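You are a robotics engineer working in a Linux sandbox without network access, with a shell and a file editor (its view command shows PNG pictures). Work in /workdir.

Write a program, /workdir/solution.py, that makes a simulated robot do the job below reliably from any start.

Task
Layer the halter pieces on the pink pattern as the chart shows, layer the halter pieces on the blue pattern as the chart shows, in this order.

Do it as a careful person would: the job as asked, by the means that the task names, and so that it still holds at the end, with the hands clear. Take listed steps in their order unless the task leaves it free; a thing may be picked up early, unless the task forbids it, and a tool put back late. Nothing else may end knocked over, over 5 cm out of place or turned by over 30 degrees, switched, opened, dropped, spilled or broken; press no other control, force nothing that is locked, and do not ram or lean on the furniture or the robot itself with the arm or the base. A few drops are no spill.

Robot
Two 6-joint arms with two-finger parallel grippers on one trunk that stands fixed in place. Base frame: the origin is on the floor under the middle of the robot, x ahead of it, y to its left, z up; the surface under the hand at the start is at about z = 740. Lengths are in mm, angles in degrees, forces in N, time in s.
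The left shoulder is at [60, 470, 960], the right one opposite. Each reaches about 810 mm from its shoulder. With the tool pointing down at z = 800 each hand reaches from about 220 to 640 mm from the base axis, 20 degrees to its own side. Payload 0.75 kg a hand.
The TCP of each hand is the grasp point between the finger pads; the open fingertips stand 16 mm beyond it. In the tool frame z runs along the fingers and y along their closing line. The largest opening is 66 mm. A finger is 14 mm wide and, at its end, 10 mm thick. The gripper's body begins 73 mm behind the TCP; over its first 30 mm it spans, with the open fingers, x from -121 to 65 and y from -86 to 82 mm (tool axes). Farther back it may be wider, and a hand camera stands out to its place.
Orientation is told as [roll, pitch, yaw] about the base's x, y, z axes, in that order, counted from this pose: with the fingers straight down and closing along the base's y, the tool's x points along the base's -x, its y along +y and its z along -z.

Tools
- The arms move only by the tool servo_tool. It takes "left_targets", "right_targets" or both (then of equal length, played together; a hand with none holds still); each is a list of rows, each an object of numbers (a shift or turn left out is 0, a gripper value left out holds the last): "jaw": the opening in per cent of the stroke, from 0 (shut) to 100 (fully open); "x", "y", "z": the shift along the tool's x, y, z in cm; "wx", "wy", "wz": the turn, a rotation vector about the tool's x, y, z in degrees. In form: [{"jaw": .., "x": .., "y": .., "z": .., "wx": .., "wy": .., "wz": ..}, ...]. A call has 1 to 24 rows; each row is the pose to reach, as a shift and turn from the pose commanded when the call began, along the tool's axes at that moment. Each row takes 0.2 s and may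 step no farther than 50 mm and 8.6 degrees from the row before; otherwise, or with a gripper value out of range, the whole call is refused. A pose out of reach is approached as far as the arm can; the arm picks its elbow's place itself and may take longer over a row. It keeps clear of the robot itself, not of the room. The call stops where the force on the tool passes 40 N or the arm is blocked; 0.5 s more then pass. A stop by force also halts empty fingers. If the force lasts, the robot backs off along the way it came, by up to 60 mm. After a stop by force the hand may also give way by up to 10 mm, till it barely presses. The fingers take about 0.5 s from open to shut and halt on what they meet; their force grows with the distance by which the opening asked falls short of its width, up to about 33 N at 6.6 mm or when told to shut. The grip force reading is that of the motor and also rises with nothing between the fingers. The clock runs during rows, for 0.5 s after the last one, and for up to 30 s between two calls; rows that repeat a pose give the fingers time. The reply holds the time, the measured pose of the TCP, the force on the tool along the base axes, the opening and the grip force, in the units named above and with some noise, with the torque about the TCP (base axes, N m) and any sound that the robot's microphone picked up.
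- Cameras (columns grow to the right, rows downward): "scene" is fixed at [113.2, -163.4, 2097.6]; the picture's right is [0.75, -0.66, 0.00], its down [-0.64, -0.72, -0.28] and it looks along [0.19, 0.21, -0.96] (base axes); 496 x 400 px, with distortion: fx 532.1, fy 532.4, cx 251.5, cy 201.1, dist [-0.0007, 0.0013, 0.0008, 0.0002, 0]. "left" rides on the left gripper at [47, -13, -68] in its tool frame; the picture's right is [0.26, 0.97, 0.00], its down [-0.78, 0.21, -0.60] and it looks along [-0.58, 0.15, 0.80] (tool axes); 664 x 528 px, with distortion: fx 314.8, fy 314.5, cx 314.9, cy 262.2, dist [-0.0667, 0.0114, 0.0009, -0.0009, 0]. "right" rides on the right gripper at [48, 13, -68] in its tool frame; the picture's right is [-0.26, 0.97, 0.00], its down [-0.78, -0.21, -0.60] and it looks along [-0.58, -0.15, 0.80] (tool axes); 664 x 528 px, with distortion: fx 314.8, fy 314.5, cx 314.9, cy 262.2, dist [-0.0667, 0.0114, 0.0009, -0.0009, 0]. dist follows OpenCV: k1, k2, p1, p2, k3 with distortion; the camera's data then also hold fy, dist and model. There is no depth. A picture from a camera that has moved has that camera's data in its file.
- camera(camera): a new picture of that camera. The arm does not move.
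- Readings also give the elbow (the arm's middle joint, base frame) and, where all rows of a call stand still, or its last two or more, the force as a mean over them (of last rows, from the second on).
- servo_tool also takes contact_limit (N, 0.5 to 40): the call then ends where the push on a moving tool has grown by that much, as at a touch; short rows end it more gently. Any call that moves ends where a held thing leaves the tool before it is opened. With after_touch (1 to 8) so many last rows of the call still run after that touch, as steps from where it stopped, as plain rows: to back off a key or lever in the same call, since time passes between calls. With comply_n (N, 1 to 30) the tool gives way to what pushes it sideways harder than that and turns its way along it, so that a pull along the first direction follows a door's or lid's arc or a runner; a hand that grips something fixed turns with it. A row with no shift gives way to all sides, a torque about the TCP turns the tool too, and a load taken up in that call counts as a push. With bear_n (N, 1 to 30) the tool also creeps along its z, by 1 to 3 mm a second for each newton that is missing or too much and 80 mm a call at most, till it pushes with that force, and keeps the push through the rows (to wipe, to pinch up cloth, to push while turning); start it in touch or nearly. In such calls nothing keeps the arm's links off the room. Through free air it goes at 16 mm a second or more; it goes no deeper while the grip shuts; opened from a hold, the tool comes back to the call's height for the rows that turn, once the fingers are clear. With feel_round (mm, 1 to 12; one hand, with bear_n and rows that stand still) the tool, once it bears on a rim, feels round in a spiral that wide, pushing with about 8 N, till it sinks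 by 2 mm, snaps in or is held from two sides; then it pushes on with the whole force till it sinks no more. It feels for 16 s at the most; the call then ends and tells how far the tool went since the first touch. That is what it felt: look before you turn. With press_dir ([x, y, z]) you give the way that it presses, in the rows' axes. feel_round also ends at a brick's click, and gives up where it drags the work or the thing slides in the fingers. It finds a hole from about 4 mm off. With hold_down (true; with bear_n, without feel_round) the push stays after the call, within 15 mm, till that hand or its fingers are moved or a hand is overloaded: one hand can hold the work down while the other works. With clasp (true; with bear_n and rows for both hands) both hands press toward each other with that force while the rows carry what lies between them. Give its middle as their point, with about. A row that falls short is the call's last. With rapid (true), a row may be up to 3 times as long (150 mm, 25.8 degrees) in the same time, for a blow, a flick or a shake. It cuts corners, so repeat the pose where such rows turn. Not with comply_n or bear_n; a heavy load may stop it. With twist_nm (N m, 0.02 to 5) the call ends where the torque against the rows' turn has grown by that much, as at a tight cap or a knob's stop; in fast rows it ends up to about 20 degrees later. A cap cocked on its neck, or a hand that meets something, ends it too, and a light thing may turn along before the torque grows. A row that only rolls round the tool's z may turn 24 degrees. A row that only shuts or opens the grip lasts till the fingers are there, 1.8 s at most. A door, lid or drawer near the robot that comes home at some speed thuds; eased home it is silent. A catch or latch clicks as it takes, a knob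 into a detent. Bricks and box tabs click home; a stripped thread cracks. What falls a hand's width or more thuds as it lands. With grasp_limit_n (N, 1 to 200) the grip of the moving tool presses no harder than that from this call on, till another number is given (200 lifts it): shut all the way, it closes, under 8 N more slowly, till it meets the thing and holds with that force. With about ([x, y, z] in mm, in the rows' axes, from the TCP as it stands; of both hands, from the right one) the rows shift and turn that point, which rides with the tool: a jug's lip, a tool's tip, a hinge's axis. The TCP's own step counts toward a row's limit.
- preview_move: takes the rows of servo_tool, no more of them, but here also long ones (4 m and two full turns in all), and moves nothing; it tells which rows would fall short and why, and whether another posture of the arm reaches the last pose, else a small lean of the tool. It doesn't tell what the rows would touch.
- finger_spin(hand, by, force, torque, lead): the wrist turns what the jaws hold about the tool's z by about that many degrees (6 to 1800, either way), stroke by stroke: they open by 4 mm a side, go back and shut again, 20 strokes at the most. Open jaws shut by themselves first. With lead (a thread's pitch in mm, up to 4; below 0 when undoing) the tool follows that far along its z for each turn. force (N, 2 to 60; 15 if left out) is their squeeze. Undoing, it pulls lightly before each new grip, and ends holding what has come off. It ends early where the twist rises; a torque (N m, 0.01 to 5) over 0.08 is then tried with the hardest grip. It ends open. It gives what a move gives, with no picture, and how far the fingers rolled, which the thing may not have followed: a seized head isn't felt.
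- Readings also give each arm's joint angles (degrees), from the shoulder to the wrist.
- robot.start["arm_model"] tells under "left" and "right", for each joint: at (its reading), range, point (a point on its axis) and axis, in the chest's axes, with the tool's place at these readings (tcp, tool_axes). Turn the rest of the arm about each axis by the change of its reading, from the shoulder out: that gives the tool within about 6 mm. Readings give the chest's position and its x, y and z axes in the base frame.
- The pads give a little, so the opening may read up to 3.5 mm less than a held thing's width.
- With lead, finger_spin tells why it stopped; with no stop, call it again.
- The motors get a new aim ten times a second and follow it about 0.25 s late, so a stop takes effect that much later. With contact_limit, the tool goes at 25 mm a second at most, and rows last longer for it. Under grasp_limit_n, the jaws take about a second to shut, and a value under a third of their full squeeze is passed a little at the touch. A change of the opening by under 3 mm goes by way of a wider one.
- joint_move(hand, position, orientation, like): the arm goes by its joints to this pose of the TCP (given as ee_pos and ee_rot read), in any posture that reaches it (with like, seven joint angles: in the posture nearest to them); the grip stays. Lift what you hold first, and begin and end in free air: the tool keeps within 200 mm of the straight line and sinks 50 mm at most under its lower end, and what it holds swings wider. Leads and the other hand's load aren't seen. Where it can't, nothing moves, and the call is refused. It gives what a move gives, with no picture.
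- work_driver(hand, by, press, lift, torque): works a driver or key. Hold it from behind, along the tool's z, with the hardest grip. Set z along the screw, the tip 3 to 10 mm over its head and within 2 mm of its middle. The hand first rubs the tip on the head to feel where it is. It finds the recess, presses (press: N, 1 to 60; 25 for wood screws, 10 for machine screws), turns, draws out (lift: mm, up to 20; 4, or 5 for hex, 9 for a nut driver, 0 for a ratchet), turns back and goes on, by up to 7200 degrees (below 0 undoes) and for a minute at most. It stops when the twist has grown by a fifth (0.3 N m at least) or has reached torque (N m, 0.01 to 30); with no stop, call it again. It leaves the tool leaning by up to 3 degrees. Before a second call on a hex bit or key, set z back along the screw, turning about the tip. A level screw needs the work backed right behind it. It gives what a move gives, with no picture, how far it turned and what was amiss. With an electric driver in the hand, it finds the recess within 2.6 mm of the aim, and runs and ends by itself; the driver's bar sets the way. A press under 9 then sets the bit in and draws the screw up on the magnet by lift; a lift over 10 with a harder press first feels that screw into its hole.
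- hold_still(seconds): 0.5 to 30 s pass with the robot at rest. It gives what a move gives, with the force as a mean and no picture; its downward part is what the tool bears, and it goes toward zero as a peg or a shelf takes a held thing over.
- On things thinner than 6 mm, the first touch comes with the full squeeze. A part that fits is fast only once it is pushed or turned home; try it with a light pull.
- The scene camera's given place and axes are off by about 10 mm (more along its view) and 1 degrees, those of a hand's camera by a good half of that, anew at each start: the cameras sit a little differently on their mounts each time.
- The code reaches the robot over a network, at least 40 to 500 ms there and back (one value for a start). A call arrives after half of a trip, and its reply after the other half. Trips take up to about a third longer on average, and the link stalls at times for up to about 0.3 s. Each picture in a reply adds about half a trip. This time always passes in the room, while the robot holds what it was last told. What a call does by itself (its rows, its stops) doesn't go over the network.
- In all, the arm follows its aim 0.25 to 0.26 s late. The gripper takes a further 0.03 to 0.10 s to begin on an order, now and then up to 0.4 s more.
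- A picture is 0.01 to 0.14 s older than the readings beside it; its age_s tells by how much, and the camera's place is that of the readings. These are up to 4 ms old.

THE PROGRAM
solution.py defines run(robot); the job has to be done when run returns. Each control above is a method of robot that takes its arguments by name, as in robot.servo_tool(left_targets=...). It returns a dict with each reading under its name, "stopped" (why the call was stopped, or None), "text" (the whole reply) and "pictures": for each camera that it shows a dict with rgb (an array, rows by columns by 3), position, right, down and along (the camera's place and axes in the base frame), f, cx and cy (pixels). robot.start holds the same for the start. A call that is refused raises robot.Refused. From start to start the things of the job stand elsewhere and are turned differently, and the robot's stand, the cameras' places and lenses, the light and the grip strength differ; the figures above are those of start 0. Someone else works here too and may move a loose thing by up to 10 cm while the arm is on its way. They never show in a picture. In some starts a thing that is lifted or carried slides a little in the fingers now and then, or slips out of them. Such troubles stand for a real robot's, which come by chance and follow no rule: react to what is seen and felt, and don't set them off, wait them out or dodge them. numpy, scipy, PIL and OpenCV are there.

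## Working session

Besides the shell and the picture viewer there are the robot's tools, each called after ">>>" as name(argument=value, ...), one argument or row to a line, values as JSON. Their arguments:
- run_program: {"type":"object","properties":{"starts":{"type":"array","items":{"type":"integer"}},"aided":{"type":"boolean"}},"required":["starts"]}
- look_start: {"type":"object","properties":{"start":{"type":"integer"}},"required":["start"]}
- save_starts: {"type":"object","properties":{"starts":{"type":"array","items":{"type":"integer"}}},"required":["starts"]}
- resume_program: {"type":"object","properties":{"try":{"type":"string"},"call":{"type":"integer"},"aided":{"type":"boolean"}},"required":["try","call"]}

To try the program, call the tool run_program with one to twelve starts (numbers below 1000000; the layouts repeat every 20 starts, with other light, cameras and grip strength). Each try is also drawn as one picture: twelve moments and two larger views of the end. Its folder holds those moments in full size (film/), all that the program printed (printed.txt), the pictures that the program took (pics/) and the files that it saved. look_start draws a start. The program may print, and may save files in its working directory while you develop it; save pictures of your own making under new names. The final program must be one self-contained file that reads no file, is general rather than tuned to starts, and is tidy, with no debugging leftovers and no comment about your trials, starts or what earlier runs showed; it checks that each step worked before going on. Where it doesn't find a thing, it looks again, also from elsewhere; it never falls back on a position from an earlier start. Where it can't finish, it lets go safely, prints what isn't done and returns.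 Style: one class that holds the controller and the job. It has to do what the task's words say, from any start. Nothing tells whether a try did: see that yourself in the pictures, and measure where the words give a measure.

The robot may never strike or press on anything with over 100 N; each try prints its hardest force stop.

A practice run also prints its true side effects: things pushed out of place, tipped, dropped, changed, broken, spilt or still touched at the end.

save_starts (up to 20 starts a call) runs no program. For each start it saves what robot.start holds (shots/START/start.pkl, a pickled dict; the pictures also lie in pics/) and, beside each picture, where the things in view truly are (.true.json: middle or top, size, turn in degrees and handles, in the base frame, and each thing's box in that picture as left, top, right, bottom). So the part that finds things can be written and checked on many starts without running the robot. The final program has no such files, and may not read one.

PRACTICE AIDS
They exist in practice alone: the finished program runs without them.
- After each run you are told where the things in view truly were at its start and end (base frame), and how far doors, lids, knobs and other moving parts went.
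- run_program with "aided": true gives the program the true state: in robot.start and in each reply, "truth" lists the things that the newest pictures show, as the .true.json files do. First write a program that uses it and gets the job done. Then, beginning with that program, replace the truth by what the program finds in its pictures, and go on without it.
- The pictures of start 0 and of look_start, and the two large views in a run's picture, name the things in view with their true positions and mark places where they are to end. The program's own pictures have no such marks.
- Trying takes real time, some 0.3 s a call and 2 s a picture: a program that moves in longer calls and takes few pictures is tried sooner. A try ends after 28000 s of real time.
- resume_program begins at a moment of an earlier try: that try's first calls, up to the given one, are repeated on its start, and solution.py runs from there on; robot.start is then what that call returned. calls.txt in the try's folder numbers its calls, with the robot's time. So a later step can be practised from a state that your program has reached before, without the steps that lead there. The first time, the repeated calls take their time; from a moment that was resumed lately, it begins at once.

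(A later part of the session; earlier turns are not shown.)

```bash
cd /workdir; wc -l dev/p1.py dev/p2.py dev/p3.py dev/dbg.py; cat dev/mk.sh; cat dev/sum.sh; cat dev/p3.py
```

```text
  586 dev/p1.py
  243 dev/p2.py
  594 dev/p3.py
  107 dev/dbg.py
 1530 total
cd /workdir; cat dev/p1.py dev/p2.py dev/p3.py > dev/final.py
if [ "$1" = final ]; then cp dev/final.py solution.py; else cat dev/final.py dev/dbg.py $1 > solution.py; fi
r=$1; shift
for s in "$@"; do echo "== $s"; grep -v "^ see \(pink\|blue\|mesh\|lining\|cup\|glitter\).*fit 0.[89]\|^survey [0-9][0-9] \|steer\|cupheld\|RESULT.* [a-z]* True [0-9]\|^  pinch . \[[^ ]*\] h [^ ]* pitch [^ ]* skew [^ ]* o [^ ]* lands . stops . [^ ]*$" runs/${r}_start$s/log.txt | sed 's/ pitch 0.0 skew -\?0.0//; s/ lands . stops .//; s/ rim [0-9.]*//; s/<run_path>.//; s/ top 0//; s/ corner//; s/ cost.*//; s/ f whole//; s/ gone  / /; s/\], \[/|/g; s/\[\[//; s/\]\]//; s/  */ /g' | cut -c1-130; done
    # ---------------------------------------------------------------- taking hold

    def can_reach(self, arm, place, axes):
        q, miss = self.solve(arm, place, axes, arm.aim)
        if miss > 1:
            return False
        row = self.row(arm.command, *self.chain(arm, q)[:2], arm.jaw)
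        return "fall short" not in self.robot.preview_move(**{arm.name + "_targets": [row]})["text"]

    @staticmethod
    def stances(arm, point, yaw):
        """Skews from a yaw and pitches in which the hand reaches a point of the mat, the best first."""
        yaws, pitches = yaw + STANCES[:, 0], STANCES[:, 1]
        back = np.column_stack([np.sin(pitches) * np.cos(yaws), np.sin(pitches) * np.sin(yaws), np.cos(pitches)])
        return STANCES[np.linalg.norm(np.r_[point, MAT_Z] + WRIST * back - arm.points[1], axis=1) < REACH - 5]

    def land(self, arm, point, axes):
        """Lowers the fingertips till they bear lightly on the mat."""
        for height, step in ((14, 20), (8, 4), (3.5, 4)):
            stopped = self.move(arm, raised(point, MAT_Z + height), axes, step=step)
            if stopped and self.tip_pose(arm)[0][2] > MAT_Z + 5:
                raise GiveUp(f"the {arm.name} hand was stopped: {stopped[:90]}")
            if height > 10:
                self.settle(arm, 1.5, 1)
        force = arm.name + "_wrist_force"
        free, give = self.state[force][2], np.clip((self.outward(arm, point)[0] / 330) ** 2, 0.6, 2.5)
        for _ in range(14):
            place, turn = self.tip_pose(arm)
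            step = max(0.7 * (place[2] - MAT_Z - 0.5), give)
            arm.aim = arm.aim + self.solve(arm, place - step * UP, turn, arm.q)[0] - arm.q
            stopped = self.send(arm, [(*self.led(arm), arm.jaw)])
            height = self.tip_pose(arm)[0][2]
            if place[2] - height > 0.5 * step and height > MAT_Z + 1.5:
                free = self.state[force][2]
            if stopped or (self.state[force][2] - free > 4 and place[2] - height < 0.3 * step):
                return

    def stack_under(self, point):
        """The stack that open fingers at a point would come down on, if any."""
        for stack in self.stacks.values():
            border = placed(OUTLINE * SIZES[stack.colour], stack.pose).astype(np.float32)
            if cv2.pointPolygonTest(border, tuple(map(float, point)), True) > -6:
                return stack
        return None

    def look_down(self, arm, thing, corner, floor):
        """How far the corner under the fingers lies from where it was seen."""
        picture, size = self.robot.camera(camera=arm.name)["pictures"][arm.name], SIZES[thing.kind]
        view, tip = self.view_of(arm, picture, *self.camera_pose(arm, arm.q)), size * TIPS[corner]
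        pose = thing.corners[corner].pose
        found = self.fit_outline(view, thing.face, size, pose, lambda *_: floor + CLOTH_THICKNESS, (14, 7, 3, 2, 2), (tip, 60))
        shift = placed(tip, found.pose) - placed(tip, pose)
        if found.filled < 0.4 or np.linalg.norm(shift) > (20 if found.fit > 0.6 else 8):
            raise GiveUp(f"the {thing.kind} piece has moved")
        return shift * (found.fit > 0.6)

    def close_on(self, arm, point, axes, creep, floor, soft):
        """Sets the fingertips down at a point, to which they creep as they bear on the mat, and shuts them."""
        if floor > MAT_Z:
            self.move(arm, raised(point, floor + 8), axes, step=10)
            self.move(arm, raised(point, floor + 1), axes, step=3)
            self.settle(arm)
        else:
            self.land(arm, point - creep, axes)
            miss = self.tip_pose(arm)[0][:2] - point + 0.4 * creep
            if abs(miss @ axes[:2, 0]) > 2 or abs(miss @ axes[:2, 1]) > 3.5:
                self.land(arm, point - creep - 0.8 * miss, axes)
        for count in range(5):
            self.grip(arm, 0, grasp_limit_n=200 if soft else 10)
            if count and self.state[arm.name + "_grasp_force"] > (14 if soft else 7):
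                return

    def pinch(self, arm, thing, station, facing=1, corner=0, leeway=np.inf):
        """Takes a piece by a corner, with a finger on the mat to either side, so that it rises between them.

        The hand faces the way the corner points, or with facing -1 the other way. It takes hold anew if it is more
        than leeway off the station, its distance from the tip, or has a bunch of cloth. Returns where it grips.
        """
        soft, pose = thing.kind != "cup", joined(thing.corners[corner].pose, CORNERS[corner])
        apex, ahead, opening = placed(APEX * SIZES[thing.kind], pose), turned([1, 0], pose[2]), 48 if soft else STROKE
        self.failed_grips.append(apex)
        distance, bearing = self.outward(arm, apex)
        creep = turned([np.interp(distance, [400, 560, 660], [0.5, 2, 5]), 0], bearing)
        yaw = self.wound(arm, apex, pose[2] + (facing < 0) * np.pi)
        stances = self.stances(arm, apex - station * ahead, yaw) + [yaw, 0]
        if not len(stances):
            raise GiveUp(f"the {thing.kind} piece is out of reach")
        self.cross(arm, np.r_[max(apex[0], STAND_X + 70), apex[1], 860, stances[0]], jaw=opening, rest=0)
        for stance in stances:
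            axes = tool_axes(*stance)
            edge = 6 * axes[:2, 2] @ ahead  # a leaning fingertip meets the cloth with its edge
            point = apex - (station - edge) * ahead
            if self.can_reach(arm, raised(point - creep - [7, 0], MAT_Z - 4), axes):
                break
        else:
            raise GiveUp(f"the {thing.kind} piece lies too near the robot")
        floor = self.top_of(self.stack_under(point))
        self.travel(arm, np.r_[max(point[0], STAND_X + 50), point[1], 830, stance], rest=0)

        for allowed in leeway * np.array([1, 1.3, np.inf]):
            self.travel(arm, np.r_[point - creep, 789, stance], rest=2)
            shift = self.look_down(arm, thing, corner, floor)
            self.close_on(arm, point + shift, axes, creep, floor, soft)
            place = self.tip_pose(arm)[0]
            depth = (apex + shift - place[:2]) @ ahead + edge
            if max(abs(depth - station), 4 * (self.state[arm.name + "_opening"] - 1.6)) < allowed:
                break
            self.move(arm, place + 4 * UP, axes, step=4, touching=True)
            self.grip(arm, opening)
            point = point + 0.8 * (depth - station) * ahead
        stopped = self.move(arm, place + 14 * UP, axes, step=6)
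        if stopped or depth < 4 or self.state[arm.name + "_opening"] < 0.8:
            self.move(arm, place + 4 * UP, axes, step=6)
            self.let_go(arm)
            raise GiveUp(f"the fingers got no firm hold of the {thing.kind} piece")
        self.failed_grips.clear()
        arm.load, self.plan[thing.blob] = thing.kind, list(TONES).index("mat")
        return SimpleNamespace(at=within(place[:2] - shift, pose) * [1, 0], skew=wrap(stance[0] - pose[2]),
                               pitch=stance[1], height=place[2] - floor)

    def let_go(self, arm, opening=30.0, forward=6.0, rise=45.0):
        """Opens, and draws the fingers up and a little the way the hand faces."""
        arm.load = None
        self.grip(arm, opening)
        away = raised(turned([forward, 0], arm.turn[0]), rise)
        self.travel(arm, np.r_[self.aimed(arm)[0] + away, arm.turn], step=12, rest=0)

    # ---------------------------------------------------------------- towing the gold

    @staticmethod
    def bent_track(start, bend, radius, run):
        """The poses of a piece that is towed round a bend and then straight on."""
        arc = radius * abs(bend)
        way = np.linspace(0, arc + run, 13)
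        headings = start[2] + bend * np.minimum(way / max(arc, 1), 1)
        middle = (headings[1:] + headings[:-1]) / 2
        steps = np.diff(way)[:, None] * np.column_stack([np.cos(middle), np.sin(middle)])
        return trailing(placed(AXLE, start) + np.vstack([[0, 0], np.cumsum(steps, axis=0)]), headings)

    @staticmethod
    def smooth_track(start, end):
        """The poses of a piece that is towed along a curve which runs out straight into a pose."""
        span = np.linalg.norm(placed(AXLE, end) - placed(AXLE, start))
        knots = np.array([placed(AXLE + [span * share, 0], pose)
                          for share, pose in ((0, start), (0.22, start), (-0.55, end), (-0.3, end), (0, end))])
        t = np.linspace(0, 1, 19)[:, None]
        for _ in range(4):
            ahead = np.diff(knots, axis=-2)
            knots = knots[..., :-1, :] + t[..., None] * ahead
        return trailing(knots[:, 0], np.unwrap(np.r_[start[2], np.arctan2(ahead[:, 0, 1], ahead[:, 0, 0])])[1:])

    def room_for(self, piece):
        """How far each cell of the plan is from anything but bare mat and from any other piece; the mat's bounds."""
        own = ndimage.binary_dilation(piece.blob, iterations=3)
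        taken = np.any([thing.blob for kind in LAYERS for thing in self.things(kind)], axis=0) & ~own
        bare, free = (ndimage.distance_transform_edt(area) * PLAN_CELL for area in (self.shows("mat") | own, ~taken))
        low, high = np.percentile(self.cells[bare > 4], [0.2, 99.8], axis=0) + [[-6], [6]]
        return SimpleNamespace(bare=bare, free=free, low=low, high=high)

    @staticmethod
    def lack(distances, points, wanted):
        """The share of the room wanted round some points that is missing."""
        cells = np.moveaxis((points - PLAN_CORNER) / PLAN_CELL, -1, 0)
        return np.mean(np.clip(1 - ndimage.map_coordinates(distances, cells, order=1) / wanted, 0, 1), axis=-1)

    @staticmethod
    def too_near(pose):
        """The cost of taking a piece by a corner that lies close to the stand."""
        return 50 * max(STAND_X + 32 + 45 * abs(np.sin(pose[2])) - placed(APEX, pose)[0], 0)

    def rate(self, room, corner, track, flip=False):
        """A tow by a corner with the hand that suits it best, the pose in which it leaves the piece, and its cost."""
        last = joined(track[-1], [-2 * APEX[0] - FLIP_GAIN, 0, np.pi]) if flip else track[-1]
        swept = along(BODY, np.vstack([track, last]))
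        grip, hands = placed(APEX, track[0]), along(np.array([[FLIP_LEAD if flip else TOW_LEAD, 0]]), track)[:, 0]
        fingers = placed(FINGER_ROOM, track[0])
        cost = (900 * self.lack(room.free, swept[-1], 10) + 1200 * self.lack(room.free, swept, 6).max()
                + 600 * self.lack(room.bare, fingers[:, None], 6).max() + 220 * self.lack(room.bare, fingers, 22)
                + 20 * np.abs(swept - np.clip(swept, room.low, room.high)).sum(2).mean(1).max()
                + 8 * max(min(STAND_X + 36, hands[0, 0]) - hands[:, 0].min(), 0)
                + self.too_near(track[0]) + 150 * (flip and corner != 0)
                + 400 * sum(np.linalg.norm(grip - point) < 25 for point in self.failed_grips))
        points = np.vstack([grip, hands, placed(APEX, last) if flip else hands[-1]])
        headings, options = np.r_[track[0, 2], track[:, 2], track[-1, 2]], []
        for arm in self.arms.values():
            x, y = (points - arm.points[1, :2]).T
            distance = np.hypot(x, y)
            strain = (flip * 0.5 * max(distance[-1] - 570, 0) + 2 * max(distance.max() - 640, 0)
                      + 2 * max(190 - distance.min(), 0))
            for facing in (1, -1):
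                yaws = headings + (facing < 0) * np.pi
                twist, stances = np.abs(np.unwrap(wrap(yaws - np.arctan2(y, x)))), self.stances(arm, grip, yaws[0])
                if len(stances) and twist[0] < WRIST_TURN - 0.1 and twist.max() < WRIST_TURN + 0.2:
                    awkward = facing > 0 if flip else facing < 0 and corner != 0
                    options.append((strain + 100 * np.abs(stances[0]).sum() + 3 * twist.max()
                                    + 200 * max(twist.max() - WRIST_TURN, 0) + 120 * awkward, arm.name, facing))
        strain, hand, facing = min(options, default=(np.inf, HANDS[0], 1))
        return SimpleNamespace(arm=self.arms[hand], facing=facing, corner=corner, track=track, flip=flip, home=False,
                               result=joined(last, inverse(CORNERS[-corner if flip else corner])), cost=cost + strain)

    def way_home(self, room, pose, stack):
        """The best tow from a pose onto a stack. Only a long and nearly straight one brings a piece in line."""
        tows = []
        for corner in (1, -1):
            track = self.smooth_track(joined(pose, CORNERS[corner]), joined(stack.pose, CORNERS[corner]))
            steps = np.linalg.norm(np.diff(along(AXLE[None], track)[:, 0], axis=0), axis=1) + 1e-3
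            curvature = np.abs(np.diff(track[:, 2]) / steps).max()
            tow = self.rate(room, corner, track) if curvature < 1 / 25 else SimpleNamespace(cost=np.inf)
            tow.cost += 8000 * max(curvature - 1 / 300, 0) + 0.6 * max(170 - steps.sum(), 0) + 0.05 * steps.sum()
            tow.home = True
            tows.append(tow)
        return min(tows, key=lambda tow: tow.cost)

    def next_tow(self, piece, stack):
        """Tows a piece home if it can; else turns it over or shifts it, to where it has a good way on."""
        room, upside_down = self.room_for(piece), piece.face == "glitter"
        flip = upside_down and self.too_near(piece.pose) < FAIR_TOW
        best = SimpleNamespace(cost=np.inf) if upside_down or piece.fit < 0.55 else self.way_home(room, piece.pose, stack)
        if best.cost < FAIR_TOW:
            return best
        tows = []
        for corner in (0, 1, -1):
            start = joined(piece.corners[corner].pose, CORNERS[corner])
            doubt = max(max(other.fit for other in piece.corners) - piece.corners[corner].fit - 0.1, 0)
            for bend, radius, run in itertools.product(np.radians(np.arange(-108, 109, 12)), (70, 140, 280), range(0, 280, 20)):
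                if radius * abs(bend) + run < 300 and (bend or radius == 70):
                    tow = self.rate(room, corner, self.bent_track(start, bend, radius, run), flip)
                    tow.cost += 25 * abs(bend) + 0.03 * run + 1500 * doubt + (0 if flip else FAIR_TOW)
                    tows.append(tow)
        for tow in sorted(tows, key=lambda tow: tow.cost):
            if tow.cost > best.cost:
< truncated lines 241-338 >
...eturn np.linalg.norm(placed(size * OUTLINE, pose) - placed(size * OUTLINE, goal), axis=1).max()

    def draw_in(self, arm, hold, stack, aside):
        """Spreads a hanging piece by dragging it over the stand's top, and draws it from there toward the stack."""
        def on_axis(x, z, pitch=0.0):
            y = stack.pose[1] + aside + (x - stack.pose[0]) * np.tan(stack.pose[2])
            y = np.clip(y, -STAND_Y, STAND_Y) if x < STAND_X + 50 else y
            return np.array([x, y, z, stack.pose[2] + hold.skew, pitch])

        self.travel(arm, on_axis(STAND_X + 90, CARRY_Z), on_axis(STAND_X + 75, STAND_Z + 94), step=20, rest=0)
        self.travel(arm, on_axis(STAND_X + 40, STAND_Z + 60), on_axis(STAND_X - 60, STAND_Z + 60), step=10)
        take_view = self.watch(arm, stack)

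        # The piece's base must leave the stand before its middle lies down, so the hand stays higher for a near stack.
        pitch, home = max(hold.pitch, np.radians(-12)), placed(hold.at, stack.pose)[0]
        high = np.interp(home, [STAND_X + 170, STAND_X + 215], [22, 0])
        self.travel(arm, on_axis(STAND_X + 5, STAND_Z + 58), on_axis(STAND_X + 45, STAND_Z + 32),
                    on_axis(STAND_X + 75, STAND_Z - 13 + high), on_axis(STAND_X + 130, STAND_Z - 37 + high, pitch),
                    on_axis(max(home - 52, STAND_X + 147), self.top_of(stack) + LAY_HEIGHT + 0.7 * high, pitch), step=9, rest=2)
        return take_view

    def steer(self, arm, hold, face, stack, take_view):
        """Drags a piece home on a stack, swinging the hand out to bring its base in line. Returns its last fit."""
        floor, grip, goal = self.top_of(stack), hold.at + [3, 0], stack.pose - [0, PARALLAX * arm.side, 0]
        length, home = grip[0] - AXLE[0], AXLE[0] - 1.2
        axle = within(self.tip_pose(arm)[0][:2], goal) * [1, 0] - [length, 0]
        rests, earlier = [32, 18, 8, 2, 0, 0], []
        while True:
            view, tip = take_view(), self.tip_pose(arm)[0]
            way, lift = tip[:2] - placed(axle, goal), tip[2] - floor
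            angles = np.arctan2(way[1], way[0]) + np.array([0] if earlier else [0, -0.12, 0.12])
            guesses = [np.r_[tip[:2] - turned(hold.at - [slack(lift), 0], angle), angle] for angle in angles]
            guesses += [pose + tip * [1, 1, 0] for pose in earlier]
            found = max((self.fit_held(view, face, stack, pose, lift) for pose in guesses), key=lambda fitted: fitted.fit)
            earlier = [found.pose - tip * [1, 1, 0]]
            axle, held = within(placed([AXLE, grip], found.pose if found.fit > 0.3 else guesses[0]), goal)
            short = home - axle[0]
            rests = [rest for rest in rests if rest < max(short - 3, 1)]
            folded = found.fit < 0.17 and found.filled < 0.65
            if folded or not rests or (len(rests) == 1 and short < 1.5 and abs(held[1]) < 2):
                return found
            rest = rests.pop(0)
            swing = np.clip(-axle[1] * (length / max(short - 4, 14) - 0.5), -16, 16) if rest > 2 else 0.0
            lead = np.sqrt(length ** 2 - min(abs(swing - axle[1]), 60) ** 2)
            ends = axle[0] + np.clip(short - rest, 0, 3), max(home - rest, axle[0])
            steps = [np.array([x + lead + slack(lift), swing]) - held for x in ends]
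            self.travel(arm, *[np.r_[tip[:2] + turned(step * [1, 0.85], goal[2]), floor + LAY_HEIGHT, arm.turn]
                               for step in steps], step=5, rest=2)

    def peel_off(self, arm, hold):
        """Lifts a held piece without dragging it."""
        place, (yaw, pitch, _) = self.aimed(arm)[0], arm.turn
        peel = ((15, 21, 1), (40, 71, 0.7), (60, CARRY_Z - place[2], 0.3))
        self.travel(arm, *[np.r_[place + raised(turned([-back, 0], yaw - hold.skew), rise), yaw, pitch * share]
                           for back, rise, share in peel], step=14, rest=0)

    def lay(self, arm, piece, stack):
        """Takes a piece of cloth to a stack, anew till it comes to lie in place. If it stays folded, it is put back."""
        hold, aside, folds = self.pinch(arm, piece, station=8.0), 0.0, 0
        origin = np.r_[self.aimed(arm)[0], arm.turn]
        self.peel_off(arm, hold)
        for allowed in (10, 12, 16, 24):
            found = self.steer(arm, hold, piece.face, stack, self.draw_in(arm, hold, stack, aside))
            if found.fit < 0.4 or found.filled < 0.6:
                folds += 1
            elif self.worst_miss(found.pose, stack.pose) < allowed:
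                return self.let_go(arm, forward=0)
            else:
                aside -= np.clip(within(placed(AXLE, found.pose), stack.pose)[1], -15, 15)
            self.peel_off(arm, hold)
            if folds > 2:
                break
        behind = np.maximum(origin[:2] - turned([110, 0], piece.pose[2]), [STAND_X + 70, -np.inf])
        self.travel(arm, np.r_[behind, CARRY_Z, origin[3]], np.r_[behind, 860, origin[3]], origin, step=14)
        self.let_go(arm, forward=0)
        raise GiveUp(f"the {piece.kind} piece did not come to lie flat")

    @staticmethod
    def cup_place(stack):
        return np.r_[placed(0.7 * (1 - SIZES["cup"]) * CENTROID, stack.pose), stack.pose[2]]

    def set_cup(self, arm, cup, stack):
        """Carries the cup level, and sets it down in the middle of a stack."""
        size, hold = SIZES["cup"], self.pinch(arm, cup, station=10.0)
        self.travel(arm, np.r_[self.aimed(arm)[0][:2], 850, arm.turn], step=15, rest=0)
        take_view = self.watch(arm, stack)
        goal = self.cup_place(stack)
        floor = self.top_of(stack) + hold.height
        stop = np.r_[placed(hold.at, goal), floor + 7, goal[2] + hold.skew, hold.pitch]
        self.travel(arm, stop + [0, 0, 850 - stop[2], 0, 0], stop + [0, 0, 25, 0, 0], step=25, rest=0)
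        self.travel(arm, stop, step=6, rest=2)
        self.settle(arm)
        z = self.tip_pose(arm)[0][2] - hold.height + 2
        found = self.fit_outline(take_view(), "cup", size, goal, lambda *_: z, (14, 7, 3, 2, 2), (-size * APEX, 80))
        if found.fit > 0.45 and self.worst_miss(found.pose, goal, size) > 14:
            stop[:2] = placed(within(stop[:2], found.pose), goal)
            stop[3] += wrap(goal[2] - found.pose[2])
            self.travel(arm, stop, step=5)
        self.travel(arm, stop - [0, 0, 3, 0, 0], step=3)
        self.let_go(arm, opening=60, forward=0)

    # ---------------------------------------------------------------- truing up

    def stroke(self, point, way, floor):
        """Rolls a hand over, sets the side of one fingertip lightly on a piece, and slides it. Returns whether it could."""
        arm = self.nearest_arm(point)
        self.park(self.other(arm))
        self.cross(arm, np.r_[max(point[0], STAND_X + 70), point[1], 880], jaw=STROKE, rest=0)
        for side in (1, -1) if way[1] > 0 else (-1, 1):
            roll = -side * np.radians(44)
            at = raised(point, floor) - self.leaned(arm, raised(point, floor), 0, 0, roll) @ [0, side * (STROKE / 2 + 10), -1.2]
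            axes = self.leaned(arm, at, 0, 0, roll)
            if all(self.can_reach(arm, at + raised(end - [5, 0], -2), axes) for end in (0 * way, way)):
                break
        else:
            return False
        self.travel(arm, np.r_[at + 45 * UP, 0, 0, roll], np.r_[at + 13 * UP, 0, 0, roll], step=20)
        self.settle(arm, 1, 2)
        for height in (7, 3.5):
            self.move(arm, at + height * UP, axes, step=4)
        give = np.clip((self.outward(arm, point)[0] / 330) ** 2, 0.6, 2.5)
        forces = [self.state[arm.name + "_wrist_force"][2]]
        for _ in range(14):
            start = self.nudge(arm, -np.clip(give / 1.5, 0.6, 1.0) * UP)
            forces.append(self.state[arm.name + "_wrist_force"][2])
            if len(forces) > 3 and (forces[-2:] > np.median(forces[:-2]) + [1.2, 3]).all():
                break
        count, rise = int(np.linalg.norm(way) / 3) + 1, 0.0
        for done in range(1, count + 1):
            moved = self.nudge(arm, raised(way / count, rise)) - start
            lag = (way * done / count - moved[:2]) @ unit(way)
            rise = give / 2 if lag > 5 else -moved[2] if moved[2] > 0.4 and lag < 2 else 0.0
        for rise in (1.5 * give, 1.5 * give, 3):
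            self.nudge(arm, rise * UP)
        self.move(arm, self.aimed(arm)[0] + 40 * UP, step=12, touching=True)
        return True

    def view_stack(self, stack):
        view = self.look_at(self.nearest_arm(stack.pose[:2]), placed(CENTROID, stack.pose))
        self.find_stack(view, stack)
        return view

    @staticmethod
    def lies_flat(corners):
        """Whether all corners of a piece have their shape and point the way they should to one another."""
        headings = [wrap(corner.pose[2] - corners[0].pose[2]) for corner in corners]
        return min(corner.fit for corner in corners) > 0.62 and np.ptp(headings) < np.radians(7)

    def true_up(self, kind, stack):
        """Looks how a piece of cloth lies on a stack, and strokes its corners into place. Returns whether they are.

        A stroke takes the cloth beneath along, so on other cloth it makes up for only a part of the miss.
        """
        z, face, spared = self.top_of(stack) + CLOTH_THICKNESS, FACES[kind][-1], 4 if stack.layers else 0
        for allowed in (8.5 + spared / 2, 9.5 + spared / 2, 11, 14):
            found = self.find_corners(self.view_stack(stack), face, stack.pose, z)
            if found is None or (kind == "gold" and not self.lies_flat(found)):
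                return False
            corners, goals = np.array([placed(tip, corner.pose) for tip, corner in zip(TIPS, found)]), placed(TIPS, stack.pose)
            misses = np.linalg.norm(goals - corners, axis=1)
            if misses.max() < allowed or misses.max() > 32 or allowed == 14:
                return misses.max() < allowed
            for worst in np.argsort(-misses - 0.4 * ((goals - corners) * unit(goals - goals.mean(0))).sum(1)):
                point = corners[worst] + 26 * unit(corners.mean(0) - corners[worst])
                way = unit((goals - corners)[worst]) * min(misses[worst] - spared, 20)
                if misses[worst] > 3 + spared and self.stroke(point, way, z):
                    break

    def cup_sits(self, stack):
        size, z = SIZES["cup"], self.top_of(stack) + CLOTH_THICKNESS
        view, goal = self.view_stack(stack), self.cup_place(stack)
        found = self.fit_outline(view, "cup", size, goal, lambda *_: z)
        return found.fit > 0.45 and self.worst_miss(found.pose, goal, size) < 14

    # ---------------------------------------------------------------- the job

    def choose(self, kind, stack):
        """The loose thing of a kind that belongs to a stack: as many as are needed, and of them the nearest to it."""
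        others = [other for other in self.stacks.values() if other is not stack and kind in LAYERS[other.layers:]]
        for _ in range(2):
            found = self.loose(kind)[:1 + len(others)]
            if len(found) > len(others):
                break
            self.survey()
        if not found:
            raise GiveUp(f"no loose {kind} piece is to be seen")
        return min(found, key=lambda thing: np.linalg.norm(thing.middle - stack.pose[:2])
                   - sum(np.linalg.norm(thing.middle - other.pose[:2]) for other in others))

    def advance(self, piece, stack):
        """Takes a piece one step on its way to a stack. Returns the pose in which it should lie then."""
        flap = None if self.just_swept else self.flap(piece)
        self.just_swept = flap is not None
        if self.just_swept:
            self.unroll(piece, flap)
            return piece.pose
        if piece.kind == "gold":  # it crumples when it hangs, so it is never carried
            tow = self.next_tow(piece, stack)
            (self.turn_over if tow.flip else self.tow)(piece, tow)
            return tow.result
        arm = self.nearest_arm(placed(APEX * SIZES[piece.kind], piece.pose), placed(APEX, stack.pose))
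        self.park(self.other(arm))
        (self.set_cup if piece.kind == "cup" else self.lay)(arm, piece, stack)
        return stack.pose

    def add_layer(self, stack):
        kind, heading = LAYERS[stack.layers], stack.pose[2]
        near, trouble = self.choose(kind, stack).middle, f"the {kind} piece did not come to lie flat and in place"
        for _ in range(10):
            try:
                pose = self.advance(self.locate(kind, near, heading), stack)
                near, heading = placed(CENTROID, pose), pose[2]
                if np.linalg.norm(pose[:2] - stack.pose[:2]) < 40 and (
                        self.cup_sits(stack) if kind == "cup" else self.true_up(kind, stack)):
                    stack.layers += 1
                    return
            except GiveUp as reason:
                self.free_hands()
                self.survey()
                near, trouble = self.choose(kind, stack).middle, reason
        raise GiveUp(trouble)

    def free_hands(self):
        """Sets down what a hand still holds, over the mat, and takes both hands out of the way."""
        for arm in sorted(self.arms.values(), key=lambda arm: not arm.load):
            self.start_afresh(arm)
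            if arm.load and self.state[arm.name + "_opening"] > 0.6 and self.aimed(arm)[0][2] > MAT_Z + 75:
                x, y = np.maximum(self.aimed(arm)[0][:2], [STAND_X + 130, -np.inf])
                self.cross(arm, np.r_[x, y, 900, arm.turn], rest=0)
                self.travel(arm, np.r_[x + 40, y, 830], np.r_[x + 110, y, 790], step=15)
            if arm.load or arm.jaw < 20:
                self.let_go(arm)
            try:
                self.park(arm)
            except GiveUp:
                self.unwind(arm)

    def run(self):
        try:
            self.survey(first=True)
            for colour in PATTERNS:
                pattern = self.locate(colour, self.choose_pattern(colour).middle)
                self.stacks[colour] = SimpleNamespace(colour=colour, pose=pattern.pose, layers=0)
            for stack in self.stacks.values():
                while stack.layers < len(LAYERS):
                    self.add_layer(stack)
        except (GiveUp, self.robot.Refused) as reason:
            print(f"Stopped: {reason}.")
        try:
            self.free_hands()
        except (GiveUp, self.robot.Refused) as reason:
            print(f"The hands may not be clear: {reason}.")
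        for colour in PATTERNS:
            missing = LAYERS[self.stacks[colour].layers if colour in self.stacks else 0:]
            print(f"Not done on the {colour} pattern: {', '.join(missing)}." if missing else f"The {colour} pattern is layered.")

    def choose_pattern(self, colour):
        if not self.loose(colour):
            self.survey()
        if not self.loose(colour):
            raise GiveUp(f"the {colour} pattern is not to be seen")
        return self.loose(colour)[0]


def run(robot):
    HalterJob(robot).run()
```

```bash
cd /workdir; sed -n 238,342p dev/p3.py
```

```text
        if best.cost == np.inf:
            raise GiveUp("there is no way to tow the gold piece")
        return best

    def take_corner(self, piece, tow):
        """Takes hold for a tow. Returns the hand's pitch, and a function that gives its stops over poses of the piece."""
        self.park(self.other(tow.arm))
        leeway = 4.5 if piece.fit < 0.7 else 1.3 if tow.flip else 2.2
        hold = self.pinch(tow.arm, piece, 6.5, tow.facing, tow.corner, leeway)
        yaw = tow.arm.turn[0] - wrap(hold.skew, np.pi) - tow.track[0, 2]
        return hold.pitch, lambda pose, back, height, lean: np.r_[placed(hold.at - [back, 0], pose), MAT_Z + height,
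                                                                  yaw + pose[2], lean]

    def turn_over(self, piece, tow):
        """Drags a piece by a lifted corner, turns it like a page, and lets the corner fall."""
        arm, track, lean = tow.arm, tow.track[::2], -tow.facing * FLIP_LEAN
        pitch, over = self.take_corner(piece, tow)
        pitches = pitch * np.clip(1 - np.arange(len(track)) / 4, 0, 1)
        self.travel(arm, *[over(pose, slack(FLIP_HEIGHT), FLIP_HEIGHT, pitch) for pose, pitch in zip(track, pitches)],
                    step=11, rest=2)
        arc = ((113, 68, lean / 4), (173, 62, 0.75 * lean), (203, 45, lean), (228, 28, lean))
        self.travel(arm, *[over(track[-1], *stop) for stop in arc], step=10)
        self.let_go(arm, opening=50, forward=-30 * tow.facing, rise=42)

    def unroll(self, piece, corner):
        """Sweeps a corner that lies folded over back into its place, with the fingertips just clear of the piece."""
        pose = joined(piece.pose, CORNERS[corner])
        arm = self.nearest_arm(placed(APEX, pose), placed(AXLE, pose))
        bearing = self.outward(arm, pose)[1]
        yaw, low = bearing + wrap(pose[2] - bearing, np.pi), self.top_of(self.stack_under(pose[:2])) + 11
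        stops = [np.r_[placed([x, 0], pose), low + rise, yaw] for x, rise in ((-55, 40), (-55, 0), (70, 0), (80, 40))]
        stops = np.maximum(stops, [STAND_X + 45, -np.inf, 0, -np.inf])
        self.park(self.other(arm))
        self.cross(arm, stops[0] + [0, 0, 60, 0], jaw=22, rest=0)
        self.travel(arm, *stops[:2], step=15, rest=2)
        self.travel(arm, *stops[2:], step=10, rest=0)

    def tow(self, piece, tow):
        """Drags a piece by a lifted corner, and lets the corner fall."""
        arm, track, lean, lift = tow.arm, tow.track[::2], -tow.facing * TOW_LEAN, 3 * tow.home
        pitch, over = self.take_corner(piece, tow)
        if tow.home:
            askew = TOW_SKEW * tow.corner - OVERSWING * (track[-1, 2] - track[0, 2])
            track = self.smooth_track(track[0], joined(track[-1], [TOW_LAG, 0, askew]))[::2]

        # Pulling makes a ridge behind the lifted corner. Peeling the piece back, before and after, rolls it out.
        peel = ((25, 25, pitch), (60, 45, lean / 3), (90, 50, lean / 1.5), (50, 50, lean / 1.2))
        self.travel(arm, *[over(track[0], *stop) for stop in peel], step=11, rest=0)
        self.travel(arm, *[over(pose, slack(TOW_HEIGHT), TOW_HEIGHT + lift, lean) for pose in track], step=11, rest=2)
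        peel = ((45, 60), (145, 56), (45, 55), (slack(TOW_HEIGHT) + 3, TOW_HEIGHT))
        self.travel(arm, *[over(track[-1], back, height + lift, lean) for back, height in peel], step=10, rest=2)
        self.settle(arm)
        self.let_go(arm, opening=16, forward=0)

    # ---------------------------------------------------------------- laying

    def seek_stack(self, view, stack):
        """The pose near a stack's last one in which its pattern covers the most of its colour and the least bare mat."""
        tones, worth = self.from_above(view)
        gain = (2.0 * (tones == list(TONES).index(stack.colour)) - (tones == list(TONES).index("mat"))) * (worth > 0.3)
        near, options = np.linalg.norm(self.cells - stack.pose[:2], axis=-1) < 115, []
        for heading in stack.pose[2] + np.radians(np.arange(-32, 33, 4)):
            border = np.rint(turned(OUTLINE * SIZES[stack.colour], heading) / PLAN_CELL + 55).astype(np.int32)
            covered = cv2.filter2D(gain, -1, cv2.fillPoly(np.zeros((111, 111)), [border[:, ::-1].copy()], 1))[near]
            options.append((covered.max(), *self.cells[near][covered.argmax()], heading))
        return np.array(max(options)[1:])

    def find_stack(self, view, stack):
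        """Finds a stack again by its pattern's rim, even if it has been moved."""
        def rim_near(pose):
            return self.fit_outline(view, stack.colour, SIZES[stack.colour], pose, self.rim_height(view), (6, 4, 2.5, 2, 2))

        self.draw_plan(view)
        found = rim_near(stack.pose)
        if found.fit < 0.5 or self.worst_miss(found.pose, stack.pose) > 4:
            found = max(found, rim_near(self.seek_stack(view, stack)), key=lambda fitted: fitted.fit)
        if self.worst_miss(found.pose, stack.pose) > (5 if found.fit > 0.45 else 10 if found.fit > 0.3 else np.inf):
            stack.pose = found.pose

    def watch(self, arm, stack):
        """Sets the other hand's camera beside a stack. Returns a function that takes a view from there."""
        eye = self.other(arm)
        x, y = placed([-74, -152 * arm.side], stack.pose)
        forward = max(STAND_X + 60 - x, 0)
        self.cross(eye, [x + forward, y, 941, 0, forward / 250, arm.side * np.radians(35)], jaw=STROKE, rest=2)
        first = self.look(eye)
        self.find_stack(first, stack)
        return lambda: self.view_of(eye, self.robot.camera(camera=eye.name)["pictures"][eye.name], first.place, first.axes)

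    @staticmethod
    def worst_miss(pose, goal, size=1.0):
        return np.linalg.norm(placed(size * OUTLINE, pose) - placed(size * OUTLINE, goal), axis=1).max()

    def draw_in(self, arm, hold, stack, aside):
        """Spreads a hanging piece by dragging it over the stand's top, and draws it from there toward the stack."""
        def on_axis(x, z, pitch=0.0):
            y = stack.pose[1] + aside + (x - stack.pose[0]) * np.tan(stack.pose[2])
            y = np.clip(y, -STAND_Y, STAND_Y) if x < STAND_X + 50 else y
            return np.array([x, y, z, stack.pose[2] + hold.skew, pitch])

        self.travel(arm, on_axis(STAND_X + 90, CARRY_Z), on_axis(STAND_X + 75, STAND_Z + 94), step=20, rest=0)
        self.travel(arm, on_axis(STAND_X + 40, STAND_Z + 60), on_axis(STAND_X - 60, STAND_Z + 60), step=10)
        take_view = self.watch(arm, stack)

        # The piece's base must leave the stand before its middle lies down, so the hand stays higher for a near stack.
```

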